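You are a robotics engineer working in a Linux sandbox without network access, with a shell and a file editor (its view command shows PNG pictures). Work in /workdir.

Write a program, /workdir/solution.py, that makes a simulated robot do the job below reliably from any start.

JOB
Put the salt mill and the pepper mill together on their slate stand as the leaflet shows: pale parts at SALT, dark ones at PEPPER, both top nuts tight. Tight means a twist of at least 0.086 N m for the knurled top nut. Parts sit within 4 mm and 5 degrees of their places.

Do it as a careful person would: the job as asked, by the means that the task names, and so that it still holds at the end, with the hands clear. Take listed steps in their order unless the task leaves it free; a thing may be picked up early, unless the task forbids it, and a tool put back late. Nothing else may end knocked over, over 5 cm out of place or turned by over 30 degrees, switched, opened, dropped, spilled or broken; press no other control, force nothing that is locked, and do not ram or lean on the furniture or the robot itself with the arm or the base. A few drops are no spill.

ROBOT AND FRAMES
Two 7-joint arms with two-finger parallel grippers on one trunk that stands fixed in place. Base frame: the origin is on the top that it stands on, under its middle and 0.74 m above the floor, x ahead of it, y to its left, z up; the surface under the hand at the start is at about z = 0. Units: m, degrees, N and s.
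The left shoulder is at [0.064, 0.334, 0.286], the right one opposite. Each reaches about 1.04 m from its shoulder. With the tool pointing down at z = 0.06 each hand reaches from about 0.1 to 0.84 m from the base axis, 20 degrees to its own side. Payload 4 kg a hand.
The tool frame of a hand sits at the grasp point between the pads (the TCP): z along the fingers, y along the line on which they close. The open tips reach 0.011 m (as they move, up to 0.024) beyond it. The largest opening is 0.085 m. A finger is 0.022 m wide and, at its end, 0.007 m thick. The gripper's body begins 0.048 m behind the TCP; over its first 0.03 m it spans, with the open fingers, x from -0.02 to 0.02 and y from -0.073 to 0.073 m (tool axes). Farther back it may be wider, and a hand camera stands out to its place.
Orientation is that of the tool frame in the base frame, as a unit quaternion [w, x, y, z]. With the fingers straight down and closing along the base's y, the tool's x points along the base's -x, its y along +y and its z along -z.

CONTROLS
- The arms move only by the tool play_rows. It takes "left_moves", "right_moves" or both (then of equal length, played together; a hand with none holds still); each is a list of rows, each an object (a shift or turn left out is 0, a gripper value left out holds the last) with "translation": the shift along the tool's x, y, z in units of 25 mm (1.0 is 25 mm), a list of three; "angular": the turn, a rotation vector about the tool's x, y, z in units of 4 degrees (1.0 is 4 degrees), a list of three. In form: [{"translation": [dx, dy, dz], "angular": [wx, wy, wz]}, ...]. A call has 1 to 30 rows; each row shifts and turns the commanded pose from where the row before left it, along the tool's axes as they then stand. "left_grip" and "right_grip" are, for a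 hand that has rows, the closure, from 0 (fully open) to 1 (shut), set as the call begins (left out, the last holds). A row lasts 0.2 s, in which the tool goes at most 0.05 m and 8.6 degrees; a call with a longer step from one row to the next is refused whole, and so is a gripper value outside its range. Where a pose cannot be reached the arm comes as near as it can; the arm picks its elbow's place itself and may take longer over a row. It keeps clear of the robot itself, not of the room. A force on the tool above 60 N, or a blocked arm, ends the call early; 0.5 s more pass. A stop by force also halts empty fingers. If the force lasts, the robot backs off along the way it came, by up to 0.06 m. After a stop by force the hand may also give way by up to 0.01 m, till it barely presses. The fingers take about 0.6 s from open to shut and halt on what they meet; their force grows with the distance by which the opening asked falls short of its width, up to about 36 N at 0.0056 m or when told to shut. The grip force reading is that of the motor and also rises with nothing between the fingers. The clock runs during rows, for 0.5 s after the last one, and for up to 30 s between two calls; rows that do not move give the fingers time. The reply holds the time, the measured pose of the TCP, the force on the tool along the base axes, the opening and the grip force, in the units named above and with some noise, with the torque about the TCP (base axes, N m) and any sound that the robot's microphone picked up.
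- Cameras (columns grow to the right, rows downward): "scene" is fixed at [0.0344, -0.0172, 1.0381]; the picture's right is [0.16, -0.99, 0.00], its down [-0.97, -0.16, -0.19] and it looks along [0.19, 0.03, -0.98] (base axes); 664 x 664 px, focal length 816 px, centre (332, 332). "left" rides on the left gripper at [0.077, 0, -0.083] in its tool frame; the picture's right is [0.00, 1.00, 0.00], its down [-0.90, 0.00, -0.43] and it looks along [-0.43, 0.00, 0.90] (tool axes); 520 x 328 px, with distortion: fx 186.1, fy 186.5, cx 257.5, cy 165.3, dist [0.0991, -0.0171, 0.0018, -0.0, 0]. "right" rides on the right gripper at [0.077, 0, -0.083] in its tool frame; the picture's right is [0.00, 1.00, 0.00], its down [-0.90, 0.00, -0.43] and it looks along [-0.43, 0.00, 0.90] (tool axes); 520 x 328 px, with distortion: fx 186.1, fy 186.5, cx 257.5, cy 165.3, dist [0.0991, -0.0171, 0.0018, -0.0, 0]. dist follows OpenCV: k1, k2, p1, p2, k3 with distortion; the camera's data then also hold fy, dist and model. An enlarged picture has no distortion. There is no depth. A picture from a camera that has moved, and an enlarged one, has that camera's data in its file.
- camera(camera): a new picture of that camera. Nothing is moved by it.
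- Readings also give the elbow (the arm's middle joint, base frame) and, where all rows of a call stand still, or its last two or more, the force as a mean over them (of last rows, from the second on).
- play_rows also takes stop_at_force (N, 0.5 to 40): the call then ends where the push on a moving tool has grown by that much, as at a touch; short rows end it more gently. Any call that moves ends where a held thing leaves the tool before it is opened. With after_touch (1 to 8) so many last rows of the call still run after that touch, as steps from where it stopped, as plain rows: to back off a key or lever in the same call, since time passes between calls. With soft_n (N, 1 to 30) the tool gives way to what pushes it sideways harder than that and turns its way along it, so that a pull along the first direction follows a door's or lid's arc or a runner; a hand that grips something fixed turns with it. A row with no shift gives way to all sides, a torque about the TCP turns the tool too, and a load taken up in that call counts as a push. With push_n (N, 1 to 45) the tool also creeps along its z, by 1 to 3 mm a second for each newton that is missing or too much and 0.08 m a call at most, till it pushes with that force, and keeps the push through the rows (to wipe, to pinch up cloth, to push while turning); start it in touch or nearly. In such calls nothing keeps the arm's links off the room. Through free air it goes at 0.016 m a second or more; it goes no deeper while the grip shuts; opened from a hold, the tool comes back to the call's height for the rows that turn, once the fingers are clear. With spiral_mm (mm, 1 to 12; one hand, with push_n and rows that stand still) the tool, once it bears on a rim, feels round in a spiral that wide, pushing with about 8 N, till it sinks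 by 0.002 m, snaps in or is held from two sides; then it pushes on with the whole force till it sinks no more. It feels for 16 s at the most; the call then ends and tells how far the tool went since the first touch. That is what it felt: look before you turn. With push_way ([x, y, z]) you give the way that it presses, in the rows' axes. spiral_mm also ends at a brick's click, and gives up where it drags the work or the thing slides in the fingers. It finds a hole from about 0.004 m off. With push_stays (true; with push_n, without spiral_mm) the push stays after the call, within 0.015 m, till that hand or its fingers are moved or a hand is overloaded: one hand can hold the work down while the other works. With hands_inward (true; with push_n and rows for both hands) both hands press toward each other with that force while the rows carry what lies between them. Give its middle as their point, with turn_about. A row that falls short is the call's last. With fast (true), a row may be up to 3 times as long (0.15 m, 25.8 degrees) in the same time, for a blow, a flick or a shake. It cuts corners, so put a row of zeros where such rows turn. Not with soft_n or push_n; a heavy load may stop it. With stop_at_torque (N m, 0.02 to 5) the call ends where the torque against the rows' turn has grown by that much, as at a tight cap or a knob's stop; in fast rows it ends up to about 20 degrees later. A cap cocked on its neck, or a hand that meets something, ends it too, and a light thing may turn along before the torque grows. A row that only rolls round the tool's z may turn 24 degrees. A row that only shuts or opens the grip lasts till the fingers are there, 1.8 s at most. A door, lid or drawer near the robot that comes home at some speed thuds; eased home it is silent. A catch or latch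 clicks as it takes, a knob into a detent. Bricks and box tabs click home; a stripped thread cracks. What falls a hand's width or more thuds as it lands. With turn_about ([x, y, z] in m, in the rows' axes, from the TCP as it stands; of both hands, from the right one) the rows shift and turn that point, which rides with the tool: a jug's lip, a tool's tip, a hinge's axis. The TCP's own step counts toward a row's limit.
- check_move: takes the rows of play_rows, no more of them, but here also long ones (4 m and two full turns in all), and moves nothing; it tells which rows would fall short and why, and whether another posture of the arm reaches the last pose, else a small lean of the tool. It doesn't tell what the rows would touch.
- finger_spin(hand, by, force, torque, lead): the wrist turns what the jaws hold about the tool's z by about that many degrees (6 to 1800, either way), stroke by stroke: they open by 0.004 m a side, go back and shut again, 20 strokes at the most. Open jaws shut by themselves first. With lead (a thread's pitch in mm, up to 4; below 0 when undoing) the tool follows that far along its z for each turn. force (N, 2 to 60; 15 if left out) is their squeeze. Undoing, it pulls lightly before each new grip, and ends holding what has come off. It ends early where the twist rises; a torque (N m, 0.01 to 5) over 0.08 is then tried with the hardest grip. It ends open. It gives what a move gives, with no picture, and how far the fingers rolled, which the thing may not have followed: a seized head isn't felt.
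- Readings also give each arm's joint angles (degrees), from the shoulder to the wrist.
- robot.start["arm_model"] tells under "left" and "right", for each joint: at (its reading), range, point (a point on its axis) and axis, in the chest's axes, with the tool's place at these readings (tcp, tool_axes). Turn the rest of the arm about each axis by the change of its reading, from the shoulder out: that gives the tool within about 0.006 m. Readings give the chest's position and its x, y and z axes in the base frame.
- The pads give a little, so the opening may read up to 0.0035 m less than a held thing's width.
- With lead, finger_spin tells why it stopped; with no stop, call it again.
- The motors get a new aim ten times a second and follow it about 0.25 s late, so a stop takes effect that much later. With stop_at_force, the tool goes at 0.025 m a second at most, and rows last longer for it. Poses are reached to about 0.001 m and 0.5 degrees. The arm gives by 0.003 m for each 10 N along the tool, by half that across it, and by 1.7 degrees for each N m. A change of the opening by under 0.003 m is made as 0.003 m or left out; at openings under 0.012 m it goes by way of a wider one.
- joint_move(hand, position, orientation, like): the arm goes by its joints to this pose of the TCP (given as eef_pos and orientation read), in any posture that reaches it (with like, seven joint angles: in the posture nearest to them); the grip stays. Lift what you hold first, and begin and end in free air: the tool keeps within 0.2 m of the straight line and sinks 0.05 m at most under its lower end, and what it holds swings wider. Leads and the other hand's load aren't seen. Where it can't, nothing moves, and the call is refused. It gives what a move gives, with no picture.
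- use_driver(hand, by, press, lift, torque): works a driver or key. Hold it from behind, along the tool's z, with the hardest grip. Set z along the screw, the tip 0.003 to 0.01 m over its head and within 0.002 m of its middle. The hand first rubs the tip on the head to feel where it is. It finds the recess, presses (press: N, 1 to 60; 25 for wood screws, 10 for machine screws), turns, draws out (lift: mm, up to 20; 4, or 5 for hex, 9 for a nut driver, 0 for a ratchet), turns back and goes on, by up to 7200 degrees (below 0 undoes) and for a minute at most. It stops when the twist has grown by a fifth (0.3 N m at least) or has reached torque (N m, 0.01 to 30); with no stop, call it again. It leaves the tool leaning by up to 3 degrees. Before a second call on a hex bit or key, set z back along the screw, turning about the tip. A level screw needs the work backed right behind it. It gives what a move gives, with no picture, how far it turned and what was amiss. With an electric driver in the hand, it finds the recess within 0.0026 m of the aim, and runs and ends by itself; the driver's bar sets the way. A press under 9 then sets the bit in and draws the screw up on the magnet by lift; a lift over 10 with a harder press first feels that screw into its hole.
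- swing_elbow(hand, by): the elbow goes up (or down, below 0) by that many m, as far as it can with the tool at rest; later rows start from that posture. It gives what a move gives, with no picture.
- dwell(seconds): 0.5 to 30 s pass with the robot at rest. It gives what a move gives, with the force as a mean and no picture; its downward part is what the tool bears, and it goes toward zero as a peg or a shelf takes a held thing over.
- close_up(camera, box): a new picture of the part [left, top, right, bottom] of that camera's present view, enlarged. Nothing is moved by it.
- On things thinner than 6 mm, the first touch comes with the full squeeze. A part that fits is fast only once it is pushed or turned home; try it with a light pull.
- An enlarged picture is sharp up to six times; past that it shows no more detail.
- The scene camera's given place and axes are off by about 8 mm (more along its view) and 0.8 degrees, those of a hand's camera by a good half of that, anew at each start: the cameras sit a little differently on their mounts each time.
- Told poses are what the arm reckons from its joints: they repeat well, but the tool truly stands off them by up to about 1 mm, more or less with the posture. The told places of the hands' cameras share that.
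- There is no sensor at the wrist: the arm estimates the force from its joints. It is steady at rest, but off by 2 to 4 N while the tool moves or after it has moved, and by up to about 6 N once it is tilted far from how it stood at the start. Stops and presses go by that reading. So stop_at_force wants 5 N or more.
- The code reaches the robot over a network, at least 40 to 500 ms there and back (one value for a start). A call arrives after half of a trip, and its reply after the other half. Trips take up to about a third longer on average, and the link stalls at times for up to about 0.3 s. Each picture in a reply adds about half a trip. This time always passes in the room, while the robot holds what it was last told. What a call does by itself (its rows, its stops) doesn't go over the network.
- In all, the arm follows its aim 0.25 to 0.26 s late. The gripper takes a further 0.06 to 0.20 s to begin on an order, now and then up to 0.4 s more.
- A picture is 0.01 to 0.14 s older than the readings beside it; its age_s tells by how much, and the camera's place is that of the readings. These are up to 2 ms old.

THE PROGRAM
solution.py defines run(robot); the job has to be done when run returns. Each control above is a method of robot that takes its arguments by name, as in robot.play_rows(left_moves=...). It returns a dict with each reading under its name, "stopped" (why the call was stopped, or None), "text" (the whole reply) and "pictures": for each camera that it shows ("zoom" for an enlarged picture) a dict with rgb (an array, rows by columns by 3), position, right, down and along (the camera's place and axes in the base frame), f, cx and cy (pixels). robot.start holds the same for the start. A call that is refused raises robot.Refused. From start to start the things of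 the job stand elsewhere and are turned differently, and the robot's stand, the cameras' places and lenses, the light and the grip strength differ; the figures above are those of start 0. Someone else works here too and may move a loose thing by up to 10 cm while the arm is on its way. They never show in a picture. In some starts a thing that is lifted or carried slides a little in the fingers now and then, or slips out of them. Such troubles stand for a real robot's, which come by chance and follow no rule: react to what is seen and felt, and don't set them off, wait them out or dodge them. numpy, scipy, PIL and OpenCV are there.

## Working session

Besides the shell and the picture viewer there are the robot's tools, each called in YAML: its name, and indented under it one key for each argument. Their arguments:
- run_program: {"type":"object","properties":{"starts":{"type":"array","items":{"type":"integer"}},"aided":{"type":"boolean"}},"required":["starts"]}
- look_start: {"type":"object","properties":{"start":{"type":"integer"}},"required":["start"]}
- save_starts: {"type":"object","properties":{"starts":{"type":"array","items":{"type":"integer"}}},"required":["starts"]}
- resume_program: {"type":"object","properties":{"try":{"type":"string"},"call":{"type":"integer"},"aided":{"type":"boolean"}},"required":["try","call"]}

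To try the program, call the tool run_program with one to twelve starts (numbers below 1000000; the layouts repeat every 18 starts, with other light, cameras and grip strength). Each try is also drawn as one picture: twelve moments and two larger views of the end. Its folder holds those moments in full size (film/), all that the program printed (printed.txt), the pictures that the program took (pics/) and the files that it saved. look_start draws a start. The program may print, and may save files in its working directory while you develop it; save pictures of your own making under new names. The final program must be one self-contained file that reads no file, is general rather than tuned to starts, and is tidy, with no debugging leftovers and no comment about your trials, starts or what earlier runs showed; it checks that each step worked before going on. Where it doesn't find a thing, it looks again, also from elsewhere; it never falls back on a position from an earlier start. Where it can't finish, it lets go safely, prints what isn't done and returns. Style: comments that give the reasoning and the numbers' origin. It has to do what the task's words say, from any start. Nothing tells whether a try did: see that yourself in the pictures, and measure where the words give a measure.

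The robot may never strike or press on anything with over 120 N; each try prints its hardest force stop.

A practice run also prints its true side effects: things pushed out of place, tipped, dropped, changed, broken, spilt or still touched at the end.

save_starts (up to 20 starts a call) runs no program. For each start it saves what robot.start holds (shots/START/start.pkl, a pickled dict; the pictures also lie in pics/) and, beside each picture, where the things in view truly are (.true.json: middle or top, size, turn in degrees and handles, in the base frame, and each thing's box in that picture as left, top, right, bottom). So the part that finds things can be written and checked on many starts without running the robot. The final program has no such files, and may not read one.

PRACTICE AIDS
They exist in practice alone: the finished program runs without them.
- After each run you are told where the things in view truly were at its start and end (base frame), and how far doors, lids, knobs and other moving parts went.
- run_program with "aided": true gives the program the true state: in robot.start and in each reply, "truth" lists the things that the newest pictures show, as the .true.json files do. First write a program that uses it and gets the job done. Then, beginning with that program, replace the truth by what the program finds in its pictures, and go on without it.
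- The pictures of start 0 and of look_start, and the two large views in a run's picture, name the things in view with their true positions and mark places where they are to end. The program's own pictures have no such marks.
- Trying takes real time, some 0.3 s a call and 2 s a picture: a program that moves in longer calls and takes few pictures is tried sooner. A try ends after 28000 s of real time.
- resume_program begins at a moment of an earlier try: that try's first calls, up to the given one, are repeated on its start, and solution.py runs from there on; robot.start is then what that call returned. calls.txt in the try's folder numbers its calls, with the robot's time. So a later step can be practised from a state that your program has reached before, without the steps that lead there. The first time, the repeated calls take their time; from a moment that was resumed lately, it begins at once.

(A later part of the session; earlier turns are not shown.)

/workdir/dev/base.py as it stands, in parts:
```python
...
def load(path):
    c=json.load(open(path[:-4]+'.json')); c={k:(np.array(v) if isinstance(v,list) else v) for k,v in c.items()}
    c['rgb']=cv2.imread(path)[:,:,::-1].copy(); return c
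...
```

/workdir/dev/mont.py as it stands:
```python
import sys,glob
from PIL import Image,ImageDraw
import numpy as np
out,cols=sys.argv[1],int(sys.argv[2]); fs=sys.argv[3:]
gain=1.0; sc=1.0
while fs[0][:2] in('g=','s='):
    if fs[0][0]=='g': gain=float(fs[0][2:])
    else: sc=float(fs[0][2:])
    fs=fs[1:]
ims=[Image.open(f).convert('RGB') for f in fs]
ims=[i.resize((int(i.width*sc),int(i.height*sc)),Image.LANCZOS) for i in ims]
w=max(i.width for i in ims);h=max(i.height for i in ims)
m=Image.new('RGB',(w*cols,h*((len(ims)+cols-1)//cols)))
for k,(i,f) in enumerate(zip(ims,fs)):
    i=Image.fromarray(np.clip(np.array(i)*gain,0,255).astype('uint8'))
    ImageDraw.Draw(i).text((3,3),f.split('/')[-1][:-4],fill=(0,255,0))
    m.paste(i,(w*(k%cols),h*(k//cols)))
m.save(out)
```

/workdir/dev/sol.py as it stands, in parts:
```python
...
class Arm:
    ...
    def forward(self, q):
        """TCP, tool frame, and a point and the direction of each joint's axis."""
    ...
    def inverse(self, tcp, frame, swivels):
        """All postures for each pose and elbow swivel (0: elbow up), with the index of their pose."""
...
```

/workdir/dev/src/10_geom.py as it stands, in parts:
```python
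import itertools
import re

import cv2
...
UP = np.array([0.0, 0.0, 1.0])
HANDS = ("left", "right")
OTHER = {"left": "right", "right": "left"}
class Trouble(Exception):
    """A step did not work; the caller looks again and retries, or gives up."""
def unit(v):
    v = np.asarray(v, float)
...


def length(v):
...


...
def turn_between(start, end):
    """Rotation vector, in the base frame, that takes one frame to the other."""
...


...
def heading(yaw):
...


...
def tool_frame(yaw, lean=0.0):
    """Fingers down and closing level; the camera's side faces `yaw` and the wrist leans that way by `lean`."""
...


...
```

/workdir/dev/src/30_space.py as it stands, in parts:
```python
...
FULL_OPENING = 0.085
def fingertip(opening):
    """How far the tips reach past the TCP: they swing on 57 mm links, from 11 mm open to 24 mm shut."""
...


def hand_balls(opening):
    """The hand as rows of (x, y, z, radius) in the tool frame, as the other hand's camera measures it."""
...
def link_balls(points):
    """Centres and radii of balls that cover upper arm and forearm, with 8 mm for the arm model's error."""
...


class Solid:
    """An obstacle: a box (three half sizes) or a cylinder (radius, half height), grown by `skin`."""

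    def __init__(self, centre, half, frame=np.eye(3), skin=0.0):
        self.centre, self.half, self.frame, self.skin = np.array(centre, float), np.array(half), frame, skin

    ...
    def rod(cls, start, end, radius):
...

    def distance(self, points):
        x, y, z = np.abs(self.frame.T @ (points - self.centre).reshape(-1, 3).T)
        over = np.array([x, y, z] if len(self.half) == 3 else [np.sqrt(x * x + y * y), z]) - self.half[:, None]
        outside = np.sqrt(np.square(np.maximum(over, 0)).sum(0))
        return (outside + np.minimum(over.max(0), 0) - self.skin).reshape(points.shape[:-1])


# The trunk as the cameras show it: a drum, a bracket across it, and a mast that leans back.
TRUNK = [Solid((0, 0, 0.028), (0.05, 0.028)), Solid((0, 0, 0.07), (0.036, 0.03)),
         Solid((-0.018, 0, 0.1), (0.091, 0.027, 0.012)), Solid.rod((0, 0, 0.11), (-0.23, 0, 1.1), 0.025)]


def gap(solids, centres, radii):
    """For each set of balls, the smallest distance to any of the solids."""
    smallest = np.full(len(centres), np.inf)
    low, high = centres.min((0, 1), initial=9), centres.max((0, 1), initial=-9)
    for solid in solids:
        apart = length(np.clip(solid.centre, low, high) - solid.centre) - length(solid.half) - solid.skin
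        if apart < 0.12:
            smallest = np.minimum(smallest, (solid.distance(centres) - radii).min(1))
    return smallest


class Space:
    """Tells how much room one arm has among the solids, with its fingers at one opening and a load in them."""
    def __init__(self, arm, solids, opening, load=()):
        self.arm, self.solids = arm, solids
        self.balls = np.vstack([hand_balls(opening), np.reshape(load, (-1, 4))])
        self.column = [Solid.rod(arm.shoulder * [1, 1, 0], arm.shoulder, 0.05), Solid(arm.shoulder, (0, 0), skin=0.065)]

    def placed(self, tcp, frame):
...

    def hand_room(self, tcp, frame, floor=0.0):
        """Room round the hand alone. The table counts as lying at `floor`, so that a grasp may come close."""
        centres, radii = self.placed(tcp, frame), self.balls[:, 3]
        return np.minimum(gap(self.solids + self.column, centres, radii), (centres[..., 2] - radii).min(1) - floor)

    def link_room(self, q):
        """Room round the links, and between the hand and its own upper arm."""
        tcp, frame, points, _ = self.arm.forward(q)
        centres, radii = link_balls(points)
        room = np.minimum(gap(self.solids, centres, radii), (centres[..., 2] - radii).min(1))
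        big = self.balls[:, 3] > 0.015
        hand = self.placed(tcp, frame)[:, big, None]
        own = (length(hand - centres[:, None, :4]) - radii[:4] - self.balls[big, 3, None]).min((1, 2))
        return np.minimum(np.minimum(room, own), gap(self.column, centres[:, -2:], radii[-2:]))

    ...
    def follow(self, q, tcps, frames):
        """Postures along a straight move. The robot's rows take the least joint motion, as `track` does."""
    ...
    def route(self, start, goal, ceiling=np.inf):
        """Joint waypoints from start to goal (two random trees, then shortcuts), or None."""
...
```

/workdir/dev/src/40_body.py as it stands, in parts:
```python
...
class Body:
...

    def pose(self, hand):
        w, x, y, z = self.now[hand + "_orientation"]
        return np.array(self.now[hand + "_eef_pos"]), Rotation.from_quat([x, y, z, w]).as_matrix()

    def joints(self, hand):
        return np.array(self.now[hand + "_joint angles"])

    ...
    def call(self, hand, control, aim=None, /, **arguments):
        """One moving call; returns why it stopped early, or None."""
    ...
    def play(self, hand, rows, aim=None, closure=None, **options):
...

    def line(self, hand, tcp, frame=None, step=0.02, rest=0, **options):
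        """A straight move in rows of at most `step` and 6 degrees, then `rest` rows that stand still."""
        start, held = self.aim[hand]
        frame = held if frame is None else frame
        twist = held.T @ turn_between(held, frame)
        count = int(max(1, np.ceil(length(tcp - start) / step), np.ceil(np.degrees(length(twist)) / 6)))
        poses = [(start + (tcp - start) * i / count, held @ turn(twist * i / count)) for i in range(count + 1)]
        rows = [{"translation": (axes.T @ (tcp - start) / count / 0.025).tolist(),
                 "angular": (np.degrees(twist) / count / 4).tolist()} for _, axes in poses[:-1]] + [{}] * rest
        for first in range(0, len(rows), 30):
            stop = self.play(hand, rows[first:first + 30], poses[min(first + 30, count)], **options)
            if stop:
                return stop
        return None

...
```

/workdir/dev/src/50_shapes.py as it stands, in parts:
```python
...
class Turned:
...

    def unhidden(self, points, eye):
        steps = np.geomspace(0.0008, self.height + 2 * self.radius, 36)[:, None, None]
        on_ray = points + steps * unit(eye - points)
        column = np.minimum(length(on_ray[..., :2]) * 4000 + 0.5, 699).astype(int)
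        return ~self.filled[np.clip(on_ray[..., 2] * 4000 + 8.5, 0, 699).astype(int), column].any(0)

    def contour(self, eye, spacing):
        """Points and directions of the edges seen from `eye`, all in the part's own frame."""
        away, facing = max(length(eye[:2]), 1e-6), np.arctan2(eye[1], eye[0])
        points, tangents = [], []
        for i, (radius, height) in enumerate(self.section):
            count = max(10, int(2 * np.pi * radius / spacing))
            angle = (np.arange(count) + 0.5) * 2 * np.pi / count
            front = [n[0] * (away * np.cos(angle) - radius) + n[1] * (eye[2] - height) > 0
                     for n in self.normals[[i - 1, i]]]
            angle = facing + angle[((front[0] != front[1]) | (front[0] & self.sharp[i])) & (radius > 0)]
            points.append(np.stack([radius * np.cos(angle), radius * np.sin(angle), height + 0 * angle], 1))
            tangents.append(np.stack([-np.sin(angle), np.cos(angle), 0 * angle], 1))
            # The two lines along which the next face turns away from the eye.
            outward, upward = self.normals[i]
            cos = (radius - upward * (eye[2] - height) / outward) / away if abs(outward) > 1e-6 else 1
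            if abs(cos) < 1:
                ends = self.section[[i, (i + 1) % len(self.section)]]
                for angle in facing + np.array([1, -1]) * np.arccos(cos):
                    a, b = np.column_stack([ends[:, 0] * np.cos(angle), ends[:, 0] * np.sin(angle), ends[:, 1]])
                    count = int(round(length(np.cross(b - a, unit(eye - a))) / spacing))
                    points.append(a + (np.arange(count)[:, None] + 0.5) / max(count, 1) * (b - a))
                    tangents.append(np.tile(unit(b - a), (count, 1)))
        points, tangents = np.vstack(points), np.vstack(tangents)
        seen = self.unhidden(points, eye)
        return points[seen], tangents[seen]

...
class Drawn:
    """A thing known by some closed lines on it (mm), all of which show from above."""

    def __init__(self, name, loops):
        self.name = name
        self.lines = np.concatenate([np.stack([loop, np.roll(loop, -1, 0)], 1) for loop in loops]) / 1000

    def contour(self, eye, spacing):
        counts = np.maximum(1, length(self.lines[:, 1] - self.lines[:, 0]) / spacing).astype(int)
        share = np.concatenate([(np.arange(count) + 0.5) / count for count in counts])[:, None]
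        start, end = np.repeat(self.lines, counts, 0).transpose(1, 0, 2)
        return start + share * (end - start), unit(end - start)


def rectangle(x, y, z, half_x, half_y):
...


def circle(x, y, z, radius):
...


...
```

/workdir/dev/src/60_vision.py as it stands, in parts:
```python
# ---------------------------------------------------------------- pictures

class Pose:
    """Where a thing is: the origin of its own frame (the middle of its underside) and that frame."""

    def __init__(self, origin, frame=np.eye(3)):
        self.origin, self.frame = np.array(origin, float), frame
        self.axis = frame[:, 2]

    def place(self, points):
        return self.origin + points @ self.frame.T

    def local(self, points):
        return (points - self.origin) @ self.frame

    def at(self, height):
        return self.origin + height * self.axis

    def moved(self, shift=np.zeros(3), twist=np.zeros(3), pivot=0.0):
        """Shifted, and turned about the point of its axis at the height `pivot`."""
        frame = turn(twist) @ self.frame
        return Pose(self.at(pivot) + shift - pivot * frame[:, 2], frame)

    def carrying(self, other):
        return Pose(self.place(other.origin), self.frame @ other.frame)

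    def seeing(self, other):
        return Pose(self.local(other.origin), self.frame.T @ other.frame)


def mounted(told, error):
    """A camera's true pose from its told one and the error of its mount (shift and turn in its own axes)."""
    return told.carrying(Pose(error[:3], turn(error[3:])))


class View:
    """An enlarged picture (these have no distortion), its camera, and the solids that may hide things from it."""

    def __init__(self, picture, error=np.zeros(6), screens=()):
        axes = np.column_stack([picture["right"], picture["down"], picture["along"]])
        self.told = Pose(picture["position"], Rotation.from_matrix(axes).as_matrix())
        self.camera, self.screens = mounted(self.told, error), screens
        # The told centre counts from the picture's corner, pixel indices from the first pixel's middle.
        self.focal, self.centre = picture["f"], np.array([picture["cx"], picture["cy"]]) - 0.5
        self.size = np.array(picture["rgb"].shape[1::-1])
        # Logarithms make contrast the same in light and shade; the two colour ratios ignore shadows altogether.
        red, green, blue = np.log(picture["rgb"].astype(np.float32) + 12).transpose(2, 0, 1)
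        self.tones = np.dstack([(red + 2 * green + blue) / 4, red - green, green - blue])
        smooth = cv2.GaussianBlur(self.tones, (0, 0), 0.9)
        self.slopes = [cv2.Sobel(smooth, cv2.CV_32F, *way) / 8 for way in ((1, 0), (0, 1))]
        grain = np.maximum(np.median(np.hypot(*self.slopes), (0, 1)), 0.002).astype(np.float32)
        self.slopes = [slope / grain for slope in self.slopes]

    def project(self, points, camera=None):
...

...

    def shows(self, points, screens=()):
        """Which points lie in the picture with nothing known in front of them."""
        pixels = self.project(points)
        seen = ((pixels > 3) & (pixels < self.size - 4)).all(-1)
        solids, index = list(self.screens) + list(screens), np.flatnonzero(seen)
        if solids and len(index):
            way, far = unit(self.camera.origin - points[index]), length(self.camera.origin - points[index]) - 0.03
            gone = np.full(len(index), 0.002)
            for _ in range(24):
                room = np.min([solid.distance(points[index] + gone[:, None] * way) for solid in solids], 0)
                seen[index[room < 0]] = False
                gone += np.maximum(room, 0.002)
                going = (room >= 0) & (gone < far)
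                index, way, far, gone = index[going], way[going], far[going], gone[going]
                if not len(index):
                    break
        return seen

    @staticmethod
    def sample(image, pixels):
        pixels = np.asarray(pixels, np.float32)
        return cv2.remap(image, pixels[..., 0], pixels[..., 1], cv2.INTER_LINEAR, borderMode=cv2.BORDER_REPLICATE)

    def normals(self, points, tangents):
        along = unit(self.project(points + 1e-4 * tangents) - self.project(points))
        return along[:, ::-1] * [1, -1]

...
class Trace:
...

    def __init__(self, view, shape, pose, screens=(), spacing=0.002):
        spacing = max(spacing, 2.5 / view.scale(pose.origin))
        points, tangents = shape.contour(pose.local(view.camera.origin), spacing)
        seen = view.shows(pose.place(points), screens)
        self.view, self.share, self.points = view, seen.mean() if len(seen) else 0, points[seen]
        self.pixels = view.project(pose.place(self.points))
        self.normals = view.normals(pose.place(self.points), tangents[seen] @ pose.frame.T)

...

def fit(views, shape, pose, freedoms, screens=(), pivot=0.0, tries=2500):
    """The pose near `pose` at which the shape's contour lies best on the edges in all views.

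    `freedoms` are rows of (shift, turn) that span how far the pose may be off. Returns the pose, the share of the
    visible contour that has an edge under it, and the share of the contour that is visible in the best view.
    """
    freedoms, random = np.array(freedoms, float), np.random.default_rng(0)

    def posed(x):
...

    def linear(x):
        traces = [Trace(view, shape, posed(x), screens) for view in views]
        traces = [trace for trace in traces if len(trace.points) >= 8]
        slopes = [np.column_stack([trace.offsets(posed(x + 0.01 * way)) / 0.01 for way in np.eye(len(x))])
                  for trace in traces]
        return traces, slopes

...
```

View /workdir/v/m.png

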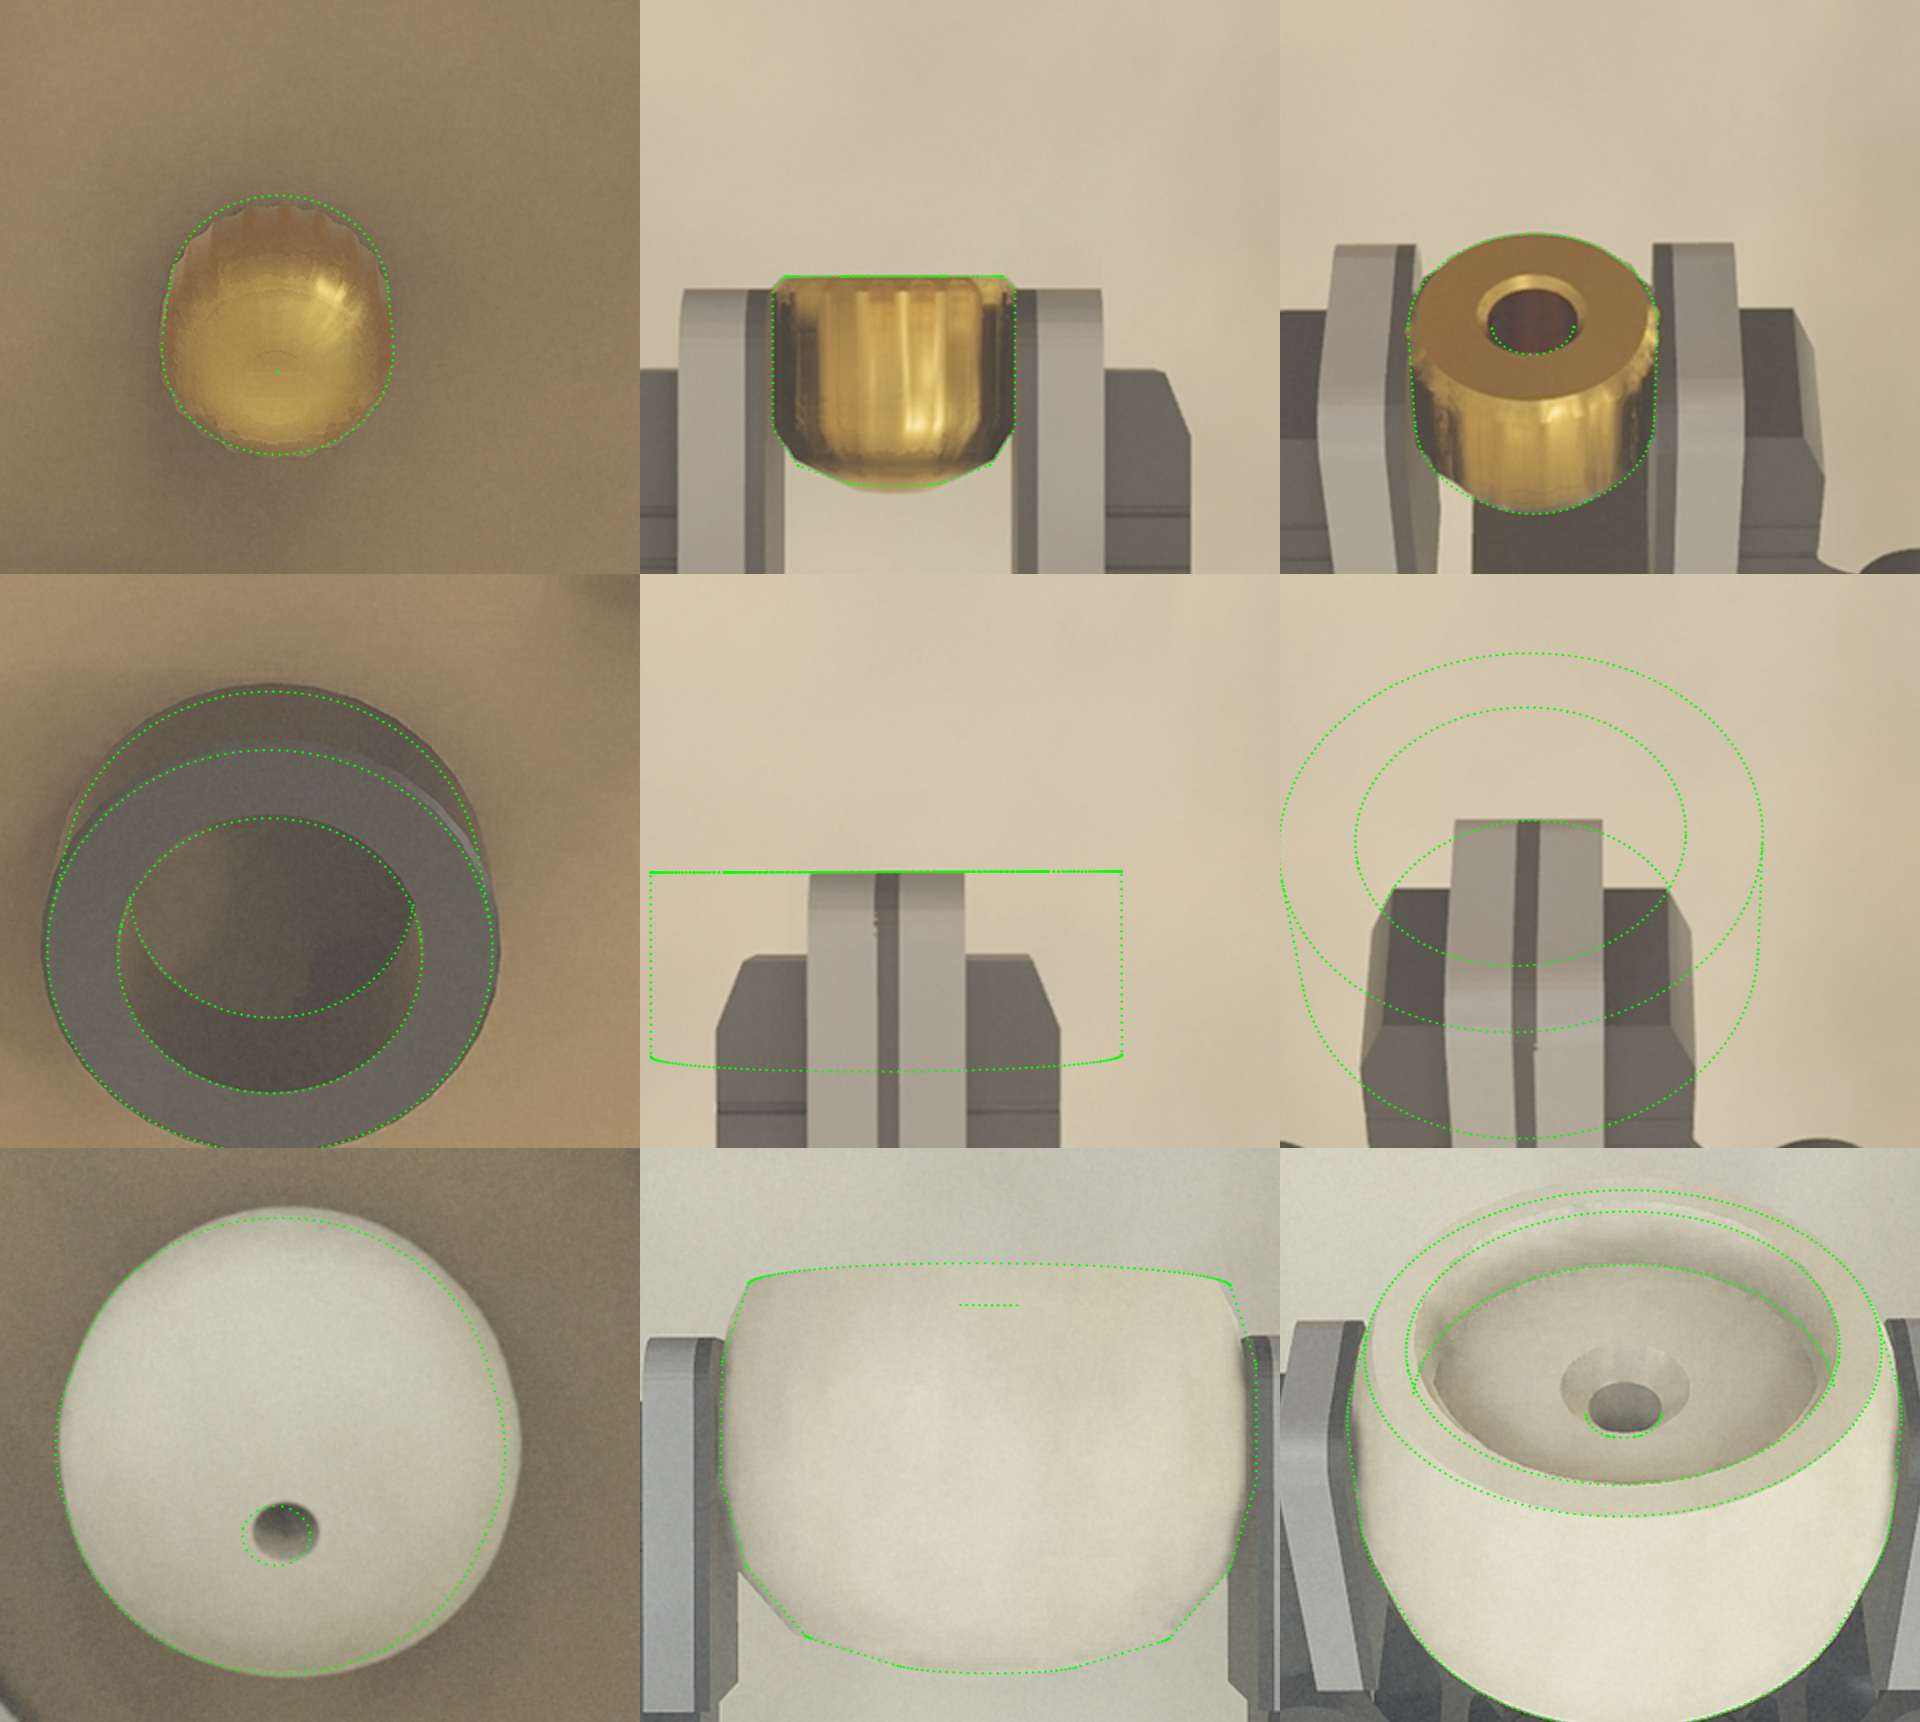

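```bash
cd /workdir/dev; python3 mont.py ../v/m.png 3 g=1.3 s=0.9 ../shots/{3,5,10,14,16,9}/pics/000_scene.png; python3 - <<'E'
import json,glob,numpy as np
for n in range(18):
    T={}
    for f in glob.glob(f'/workdir/shots/{n}/pics/*.true.json'):
        for t in json.load(open(f))['things']: T[(t['name'],tuple(t['centre']))]=t
    st=[t for t in T.values() if 'slate' in t['name']]
    oth=[(t['name'],t['centre'],t['size'],t['yaw']) for t in T.values() if not any(k in t['name'] for k in ('mill','ring','plate','nut'))]
    if n in(0,5,9): print(n,oth)
    print(n,len(T),st[0]['centre'],st[0]['yaw'],[ (t['centre'][:2],t['yaw']) for t in T.values() if t['name']in('spindle block','leaflet')])
E
```

```text
0 [('leaflet', [0.571, 0.041, 0.133], [0.42, 0.193, 0.265], -87.0), ('spindle block', [0.369, -0.008, 0.009], [0.13, 0.06, 0.017], -99.0)]
0 15 [0.198, -0.04, 0.018] -90.0 [([0.571, 0.041], -87.0), ([0.369, -0.008], -99.0)]
1 15 [0.248, 0.01, 0.018] -90.0 [([0.373, 0.01], -90.0), ([0.626, -0.041], -90.0)]
2 15 [0.248, -0.09, 0.018] -90.0 [([0.608, -0.099], -86.0), ([0.373, -0.09], -90.0)]
3 15 [0.248, 0.01, 0.018] -90.0 [([0.373, 0.01], -90.0), ([0.597, 0.069], -87.0)]
4 15 [0.248, 0.01, 0.018] -90.0 [([0.373, 0.01], -90.0), ([0.618, 0.022], -87.0)]
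5 [('leaflet', [0.569, -0.065, 0.133], [0.42, 0.193, 0.265], -89.0), ('spindle block', [0.323, -0.04, 0.009], [0.13, 0.06, 0.017], -90.0)]
5 15 [0.198, -0.04, 0.018] -90.0 [([0.569, -0.065], -89.0), ([0.323, -0.04], -90.0)]
6 15 [0.248, 0.01, 0.018] -90.0 [([0.618, 0.008], -87.0), ([0.373, 0.01], -90.0)]
7 15 [0.248, -0.04, 0.018] -90.0 [([0.373, -0.04], -90.0), ([0.615, 0.005], -87.0)]
8 15 [0.248, 0.01, 0.018] -90.0 [([0.612, 0.001], -90.0), ([0.373, 0.01], -90.0)]
9 [('spindle block', [0.373, -0.04, 0.009], [0.13, 0.06, 0.017], -90.0), ('leaflet', [0.603, -0.018, 0.133], [0.42, 0.193, 0.265], -89.0)]
9 15 [0.248, -0.04, 0.018] -90.0 [([0.373, -0.04], -90.0), ([0.603, -0.018], -89.0)]
10 15 [0.248, -0.09, 0.018] -90.0 [([0.373, -0.09], -90.0), ([0.608, -0.071], -90.0)]
11 15 [0.248, -0.04, 0.018] -90.0 [([0.373, -0.04], -90.0), ([0.613, -0.097], -90.0)]
12 15 [0.248, -0.09, 0.018] -90.0 [([0.624, -0.097], -89.0), ([0.373, -0.09], -90.0)]
13 15 [0.248, -0.09, 0.018] -90.0 [([0.572, -0.091], -90.0), ([0.373, -0.09], -90.0)]
14 15 [0.248, 0.01, 0.018] -90.0 [([0.373, 0.01], -90.0), ([0.627, 0.01], -90.0)]
15 15 [0.248, -0.09, 0.018] -90.0 [([0.619, -0.111], -93.0), ([0.373, -0.09], -90.0)]
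16 14 [0.248, 0.11, 0.018] -90.0 [([0.575, 0.093], -91.0), ([0.373, 0.11], -90.0)]
17 15 [0.248, 0.01, 0.018] -90.0 [([0.618, 0.054], -89.0), ([0.373, 0.01], -90.0)]
```

View /workdir/v/m.png

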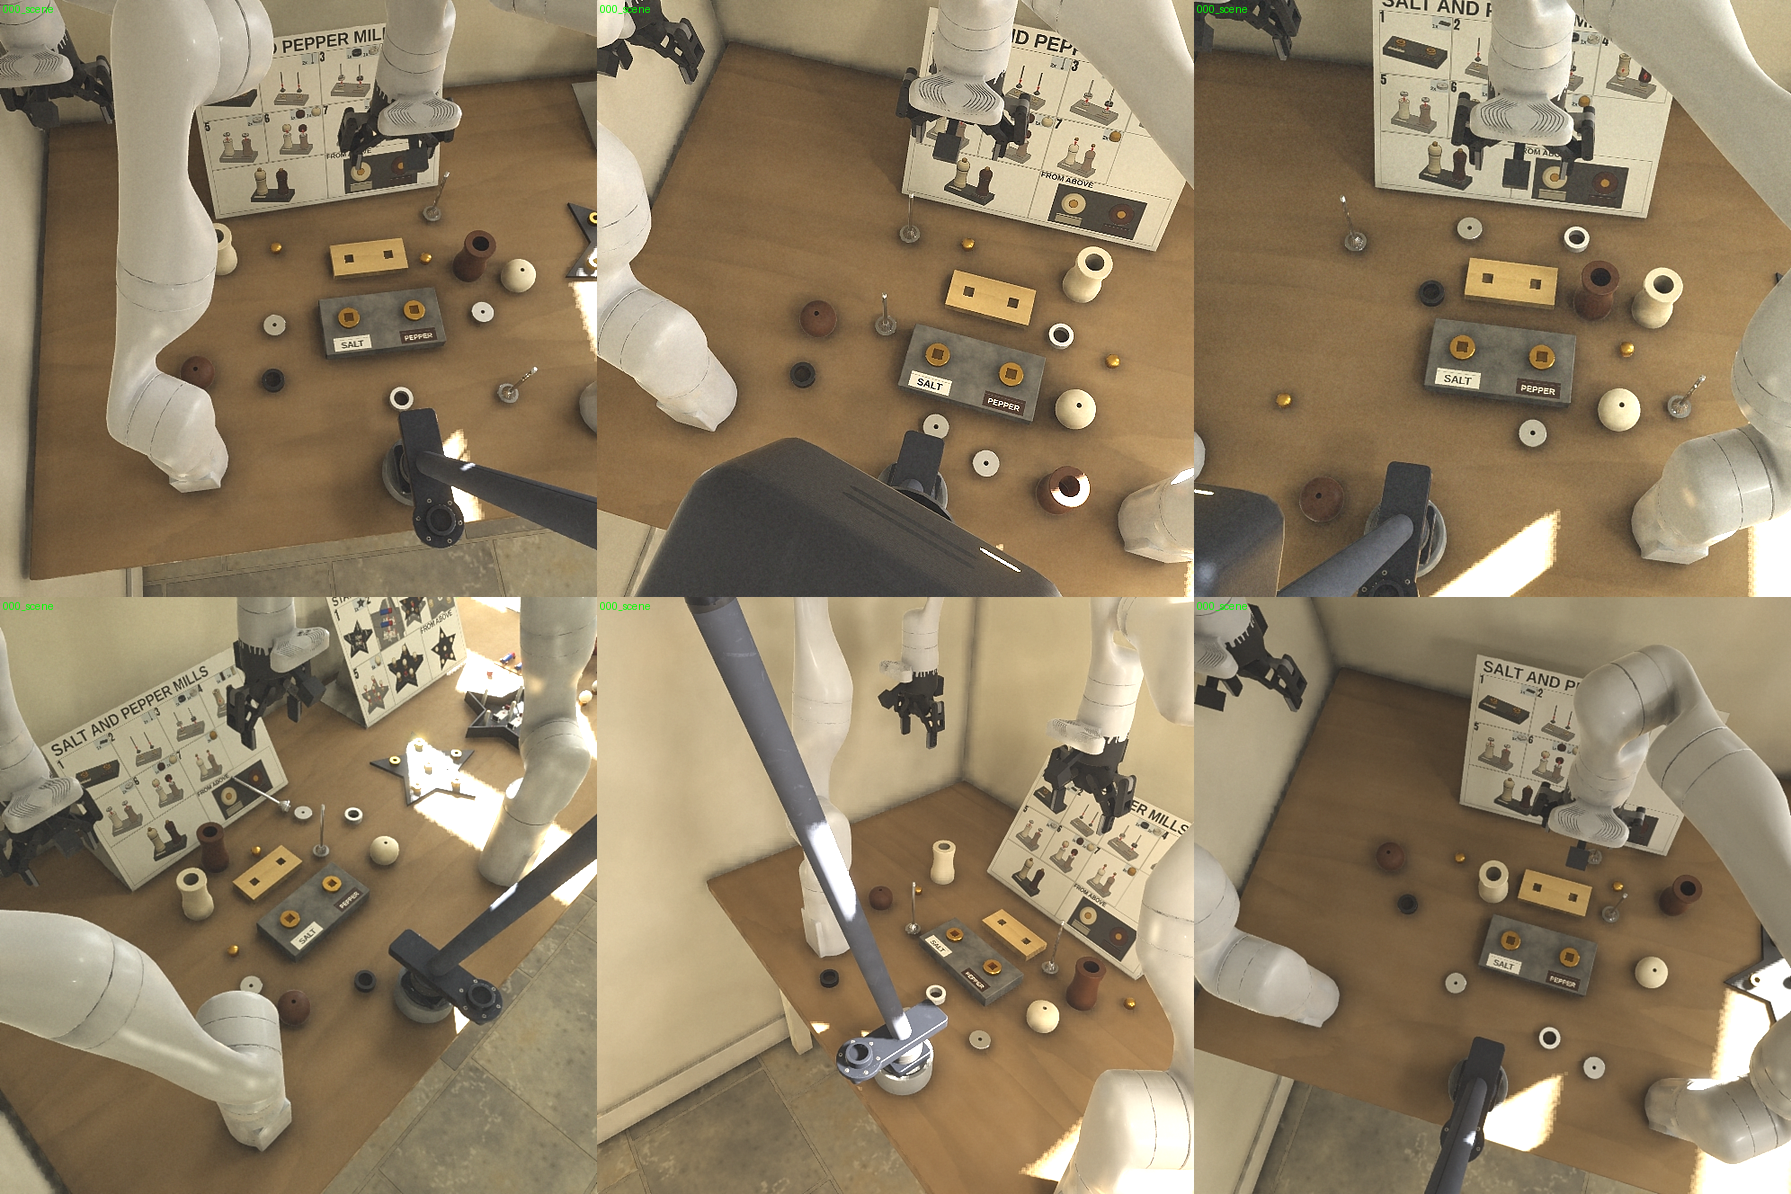

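```bash
cd /workdir/dev; python3 - <<'E'
import re
p='src/30_space.py'; s=open(p).read()
s=s.replace('''        return (outside + np.minimum(over.max(0), 0) - self.skin).reshape(points.shape[:-1])
''','''        return (outside + np.minimum(over.max(0), 0) - self.skin).reshape(points.shape[:-1])

    def corners(self):
        around = heading(np.arange(45, 405, 90.0)) * 2 ** 0.5 if len(self.half) == 3 else heading(np.arange(0, 360, 30.0))
        return self.centre + (np.vstack([around - UP, around + UP]) * self.half[[0, -2, -1]]) @ self.frame.T
''')
s=s.replace('''    def __init__(self, centre, half, frame=np.eye(3), skin=0.0):''','''    def __init__(self, centre, half=(0, 0), frame=np.eye(3), skin=0.0):''')
s=s.replace('''        self.column = [Solid.rod(arm.shoulder * [1, 1, 0], arm.shoulder, 0.05), Solid(arm.shoulder, (0, 0), skin=0.065)]
''','''        self.column = column(arm)
''')
s=s.replace('''def gap(solids''','''def column(arm):
    return [Solid.rod(arm.shoulder * [1, 1, 0], arm.shoulder, 0.05), Solid(arm.shoulder, skin=0.065)]


def gap(solids''')
a=s.index('    def hand_room'); b=s.index('    def link_room')
s=s[:a]+'''    def hand_room(self, tcp, frame, close=False):
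        """Room round the hand alone. For `close` work the table does not count as long as it is not touched."""
        centres, radii = self.placed(tcp, frame), self.balls[:, 3]
        height = (centres[..., 2] - radii).min(1, initial=1)
        return np.minimum(gap(self.solids + self.column, centres, radii), height + close * (height > 0.0005))

'''+s[b:]
open(p,'w').write(s)

p='src/60_vision.py'; s=open(p).read()
a=s.index('class Pose'); b=s.index('def mounted')
pose=s[a:b]; s=s[:a]+s[b:]
g=open('src/10_geom.py').read().rstrip('\n')+'\n\n\n'+pose
g=g.replace('import itertools\nimport re\n','import copy\n')
open('src/10_geom.py','w').write(g)
s=s.replace('''    """An enlarged picture (these have no distortion), its camera, and the solids that may hide things from it."""

    def __init__(self, picture, error=np.zeros(6), screens=()):''','''    """An enlarged picture (these have no distortion) with its camera."""

    def __init__(self, picture, error=np.zeros(6)):''')
s=s.replace("self.camera, self.screens = mounted(self.told, error), screens","self.camera = mounted(self.told, error)")
s=s.replace('''        # Logarithms make''','''        self.screen = np.full(self.size[::-1], np.inf, np.float32)      # depth of what is known to block the view
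        # Logarithms make''')
a=s.index('    def shows'); b=s.index('    @staticmethod')
s=s[:a]+'''    def behind(self, solids):
        """The same view, knowing that these solids hide what lies beyond them."""
        view = copy.copy(self)
        view.screen = np.full_like(self.screen, np.inf)
        rim = heading(np.arange(0, 360, 30.0)) @ self.camera.frame.T
        for solid in sorted(solids, key=lambda solid: -self.camera.local(solid.centre)[2]):
            points = (solid.corners()[:, None] + (solid.skin + 0.001) * rim).reshape(-1, 3)
            points = points[self.camera.local(points)[:, 2] > 0.03]
            if len(points):
                hull = cv2.convexHull(np.clip(self.project(points), -2e4, 2e4).astype(np.int32))
                cv2.fillConvexPoly(view.screen, hull, float(self.camera.local(solid.centre)[2]))
        np.minimum(view.screen, self.screen, out=view.screen)
        return view

    def shows(self, points):
        """Which points lie in the picture with nothing known in front of them."""
        pixels = self.project(points)
        inside = ((pixels > 3) & (pixels < self.size - 4)).all(-1)
        column, row = np.moveaxis((pixels * inside[..., None]).astype(int), -1, 0)
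        return inside & (self.camera.local(points)[..., 2] < self.screen[row, column])

'''+s[b:]
s=s.replace("pose, screens=(), spacing","pose, spacing").replace("view.shows(pose.place(points), screens)","view.shows(pose.place(points))")
s=s.replace("freedoms, screens=(), pivot","freedoms, pivot").replace("posed(x), screens)","posed(x))")
open(p,'w').write(s)

p='src/40_body.py'; s=open(p).read()
a=s.index('    def pose('); b=s.index('    def joints')
s=s[:a]+'''    def pose(self, hand):
        w, x, y, z = self.now[hand + "_orientation"]
        return Pose(self.now[hand + "_eef_pos"], Rotation.from_quat([x, y, z, w]).as_matrix())

'''+s[b:]
a=s.index('    def line(')
s=s[:a]+'''    def glide(self, hand, poses, rest=0, **options):
        """One row to each of the poses, then `rest` rows that stand still."""
        poses, rows = [self.aim[hand]] + list(poses), []
        for before, after in zip(poses, poses[1:]):
            step = before.seeing(after)
            rows.append({"translation": (step.origin / 0.025).tolist(),
                         "angular": (Rotation.from_matrix(step.frame).as_rotvec(degrees=True) / 4).tolist()})
        rows += [{}] * rest
        for first in range(0, len(rows), 30):
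            stop = self.play(hand, rows[first:first + 30], poses[min(first + 30, len(poses) - 1)], **options)
            if stop:
                return stop
        return None

    def line(self, hand, goal, step=0.02, **options):
        """A straight move in rows of at most `step` and 6 degrees."""
        start = self.aim[hand]
        shift, twist = goal.origin - start.origin, turn_between(start.frame, goal.frame)
        count = int(max(1, np.ceil(length(shift) / step), np.ceil(np.degrees(length(twist)) / 6)))
        return self.glide(hand, [start.moved(shift * i / count, twist * i / count) for i in range(1, count + 1)], **options)

    def hop(self, hand, q, goal):
        x, y, z, w = Rotation.from_matrix(goal.frame).as_quat().tolist()
        return self.call(hand, "joint_move", goal, hand=hand, position=goal.origin.tolist(), orientation=[w, x, y, z],
                         like=q.tolist())

    def grip(self, hand, opening):
        return self.play(hand, [{}], self.aim[hand], closure=1 - opening / FULL_OPENING)

    def solids(self, hand):
        """Where that arm and its hand are now."""
        tool, opening = self.pose(hand), self.opening(hand)
        centres, radii = link_balls(self.arms[hand].forward(self.joints(hand))[2])
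        pads = [Solid(tool.place([0, side * (opening / 2 + 0.0035), fingertip(opening) - 0.019]), (0.011, 0.0035, 0.019),
                      tool.frame) for side in (1, -1)]
        return (column(self.arms[hand]) + pads + [Solid(centre, skin=radius) for centre, radius in zip(centres[0], radii)]
                + [Solid(tool.place(ball[:3]), skin=ball[3]) for ball in hand_balls(opening) if ball[3] > 0.01])


'''
open(p,'w').write(s)

p='src/50_shapes.py'; s=open(p).read()
s=s.replace('''    def unhidden(self''','''    def solids(self, pose):
        return [Solid(pose.at((low + high) / 2), (radius, (high - low) / 2), pose.frame) for radius, low, high in self.bulk]

    def balls(self, pose):
        """The part as rows of (x, y, z, radius)."""
        rows = []
        for radius, low, high in self.bulk:
            inset = min(radius, high - low) / 2
            heights = np.linspace(low + inset, high - inset, int((high - low) / max(radius, 0.008)) + 1)
            rows += [(*pose.at(height), radius) for height in heights]
        return np.array(rows)

    def unhidden(self''')
s=s.replace('''    """A thing known by some closed lines on it (mm), all of which show from above."""

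    def __init__(self, name, loops):
        self.name = name
''','''    """A slab (half length, half width, height), known by closed lines on it that show from above; all in mm."""

    def __init__(self, name, size, loops):
        self.name, self.size = name, np.array(size) / 1000
''')
s=s.replace('''    def contour(self, eye, spacing):
        counts''','''    def solids(self, pose):
        # 4 mm lower than it is, so that fingers may come as close to its top as to the table.
        return [Solid(pose.at(-0.004), self.size, pose.frame)]

    def contour(self, eye, spacing):
        counts''')
s=s.rstrip('\n')+'''
# The stand's x points from the labels to the sockets, and the pale label lies toward its y.
SOCKETS = {"salt": np.array([0.0075, 0.055, 0.036]), "pepper": np.array([0.0075, -0.055, 0.036])}
STAND = Drawn("stand", (50, 100, 27), [loop for y in (55, -55) for loop in (
    circle(7.5, y, 36, 17.7), rectangle(7.5, y, 36, 7.6, 7.6), rectangle(-35.5, y, 27, 11.3, 30.2))])
BLOCK = Drawn("block", (30, 65, 17), [rectangle(0, 0, 17, 30, 65)] + [rectangle(0, y, 17, 7.6, 7.6) for y in (35, -35)])


'''
open(p,'w').write(s)
E
cat > src/70_mover.py <<'E'
# ---------------------------------------------------------------- moving among the things, and looking at them

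class Thing:
    def __init__(self, shape, pose):
        self.shape, self.pose = shape, pose

    def middle(self):
        return self.pose.at(self.shape.height / 2)

    def solids(self):
        return self.shape.solids(self.pose)


class Option:
    """A posture of one arm with the tool's pose in it, the number of that pose among those offered, and a cost."""

    def __init__(self, hand, q, pose, index, cost):
        self.hand, self.q, self.pose, self.index, self.cost = hand, q, pose, index, cost


class Mover(Body):
    """Takes the hands from place to place, clear of all that is known."""

    def __init__(self, robot):
        super().__init__(robot)
        self.things, self.bounds = [], []
        self.errors = {camera: np.zeros(6) for camera in HANDS + ("scene",)}
        self.mounts = {hand: self.pose(hand).seeing(told_pose(robot.start["pictures"][hand])) for hand in HANDS}
        self.parked = set()

    def thing_solids(self, but=None):
        return [solid for thing in self.things if thing is not but for solid in thing.solids()]

    def space(self, hand, opening=None, held=None, hold=None, alone=False):
        """The room for one hand; `held` is a thing in it at the pose `hold`. `alone` leaves the other arm out."""
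        other = column(self.arms[OTHER[hand]]) if alone else self.solids(OTHER[hand])
        return Space(self.arms[hand], TRUNK + self.bounds + self.thing_solids(held) + other,
                     self.opening(hand) if opening is None else opening, held.shape.balls(hold) if hold else ())

    def options(self, hand, space, tcps, frames, costs=0.0, drop=0.0, below=None):
        """Ways to hold the tool at the poses and to go `drop` straight down from them (in the space `below`).

        Costs count like degrees of joint travel. The cheapest way comes first.
        """
        arm, below = self.arms[hand], below or space
        tcps, costs = np.broadcast_to(tcps, (len(frames), 3)), np.broadcast_to(costs, len(frames))
        room = space.hand_room(tcps, frames)
        room[room < 0.008] = 0
        for depth in np.arange(drop, 0, -0.012):
            left = room > 0.004
            room[left] = np.minimum(room[left], below.hand_room(tcps[left] - depth * UP, frames[left], close=True))
        fine = np.flatnonzero(room > 0.004)
        if not len(fine):
            return []
        q, index = arm.inverse(tcps[fine], frames[fine], np.arange(-75, 76, 15))
        index, keep = fine[index], arm.slack(q) > 8
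        q, index = q[keep], index[keep]
        slack, links = arm.slack(q), space.link_room(q)
        keep = links > 0.01
        if drop:
            depths = np.linspace(0, drop, int(drop / 0.03) + 2)[1:]
            postures, free = below.follow(q, [tcps[index] - depth * UP for depth in depths], [frames[index]] * len(depths))
            keep, slack = keep & free, np.minimum(slack, arm.slack(postures[-1]))
        change = np.abs(q - self.joints(hand))
        cost = (costs[index] + change.max(1) / 2 + change.sum(1) / 6 + 3 * np.maximum(0, 30 - slack)
                + 6000 * np.maximum(0, 0.015 - room[index]) + 1500 * np.maximum(0, 0.04 - links))
        return [Option(hand, q[k], Pose(tcps[index[k]], frames[index[k]]), index[k], cost[k])
                for k in np.argsort(cost) if keep[k]]

    def travel(self, options, space, ceiling=np.inf):
        """Goes to the first of the options to which there is a way, and returns it."""
        for option in options[:3] + options[3::max(1, len(options) // 3)]:
            hand = option.hand
            path = space.route(self.joints(hand), option.q, ceiling)
            if path is None:
                continue
            self.parked.discard(hand)
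            for q in path:
                start = self.joints(hand)
                # In short hops the robot's own way between two postures is the one that was checked here.
                count = int(np.abs(q - start).max() // 45) + 1
                for i in range(1, count + 1):
                    self.step(hand, start + (q - start) * i / count, option.pose if q is path[-1] and i == count else None)
            return option
        raise Trouble("no way there")

    def step(self, hand, q, goal=None):
        start = self.joints(hand)
        between = start + np.linspace(0, 1, int(np.abs(q - start).max() / 2) + 2)[1:, None] * (q - start)
        poses = [Pose(*pose) for pose in zip(*self.arms[hand].forward(between)[:2])]
        try:
            stop = self.hop(hand, q, goal or poses[-1])
        except Trouble:
            stop = self.glide(hand, poses[:-1] + [goal or poses[-1]])       # refused: rows along the same way
        if stop:
            raise Trouble(stop)

    def park(self, hand):
        """High in front of its own shoulder, out of the other hand's way."""
        if hand not in self.parked:
            side, space = np.sign(self.arms[hand].shoulder[1]), self.space(hand)
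            places = np.repeat([[0.38, side * y, 0.4] for y in (0.4, 0.34, 0.28)], 12, 0)
            frames = tool_frame(np.tile(np.arange(0, 360, 30.0), 3))
            self.travel(self.options(hand, space, places, frames, np.repeat([0, 60, 120], 12)), space)
            self.parked.add(hand)

    def camera(self, name):
        """Where that camera truly is now."""
        told = told_pose(self.robot.start["pictures"][name]) if name == "scene" else self.pose(name).carrying(self.mounts[name])
        return mounted(told, self.errors[name])

    def face(self, hand, target, distances, yaws, leans, costs=0.0):
        """Brings the hand's camera to look at the target; the arguments list the poses to choose from."""
        distances, yaws, leans = (a.ravel() for a in np.broadcast_arrays(distances, yaws, leans))
        frames, mount, space = tool_frame(yaws, leans), self.mounts[hand], self.space(hand)
        # The target lies 8 degrees above the picture's middle, away from the fingers.
        sight = mount.frame @ unit([0, -0.14, 1])
        tcps = target - distances[:, None] * (frames @ sight) - frames @ mount.origin
        return self.travel(self.options(hand, space, tcps, frames, np.ravel(costs)), space)

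    def look(self, name, target, radius):
        """An enlarged view of what lies within `radius` of the target."""
        lens = self.robot.start["pictures"][name]
        size, seen = np.array(lens["rgb"].shape[1::-1]), self.camera(name).local(target)
        slope = seen[:2] / max(seen[2], 0.02)
        square, (k1, k2) = min(slope @ slope, 3.0), lens.get("dist", (0, 0))[:2]
        middle = np.array([lens["cx"], lens["cy"]]) + lens["f"] * slope * (1 + k1 * square + k2 * square ** 2)
        half = size / 2 * np.clip(2 * lens["f"] * radius * (1 + square / 2) / max(seen[2], 0.02) / size[1], 1 / 6, 1)
        middle = np.clip(middle, half, size - half)
        try:
            picture = self.robot.close_up(camera=name, box=[*(middle - half), *(middle + half)])["pictures"]["zoom"]
        except self.robot.Refused as why:
            raise Trouble(f"close_up was refused: {why}")
        return View(picture, self.errors[name]).behind(TRUNK + self.solids("left") + self.solids("right"))


E
python3 - <<'E'
p='/workdir/dev/src/60_vision.py'; s=open(p).read()
s=s.replace('''def mounted(''','''def told_pose(picture):
    axes = np.column_stack([picture["right"], picture["down"], picture["along"]])
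    return Pose(picture["position"], Rotation.from_matrix(axes).as_matrix())


def mounted(''')
s=s.replace('''        axes = np.column_stack([picture["right"], picture["down"], picture["along"]])
        self.told = Pose(picture["position"], Rotation.from_matrix(axes).as_matrix())
''','''        self.told = told_pose(picture)
''')
open(p,'w').write(s.rstrip('\n')+'\n\n\n')
import pickle
st=pickle.load(open('/workdir/shots/0/start.pkl','rb'))
for k,v in st['pictures'].items(): print(k,{a:(b if a!='rgb' else b.shape) for a,b in v.items()})
E
```

```text
scene {'position': array([ 0.0344, -0.0172,  1.0381]), 'right': array([ 0.1615, -0.9869,  0.    ]), 'down': array([-0.9682, -0.1584, -0.1939]), 'along': array([ 0.1913,  0.0313, -0.981 ]), 'f': 816.2, 'cx': 332.0, 'cy': 332.0, 'age_s': 0.094, 'rgb': (664, 664, 3)}
right {'position': array([ 0.3703, -0.102 ,  0.3578]), 'right': array([-1.6e-03,  1.0e+00,  5.0e-04]), 'down': array([0.9028, 0.0012, 0.4301]), 'along': array([ 0.4301,  0.0011, -0.9028]), 'f': 186.1, 'cx': 257.5, 'cy': 165.3, 'fy': 186.5, 'dist': array([ 0.0991, -0.0171,  0.0018, -0.    ,  0.    ]), 'model': 'radial', 'age_s': 0.045, 'rgb': (328, 520, 3)}
left {'position': array([0.4017, 0.3496, 0.3317]), 'right': array([-0.0076,  1.    , -0.0018]), 'down': array([0.9021, 0.0076, 0.4315]), 'along': array([ 0.4315,  0.0017, -0.9022]), 'f': 186.1, 'cx': 257.5, 'cy': 165.3, 'fy': 186.5, 'dist': array([ 0.0991, -0.0171,  0.0018, -0.    ,  0.    ]), 'model': 'radial', 'age_s': 0.036, 'rgb': (328, 520, 3)}
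```

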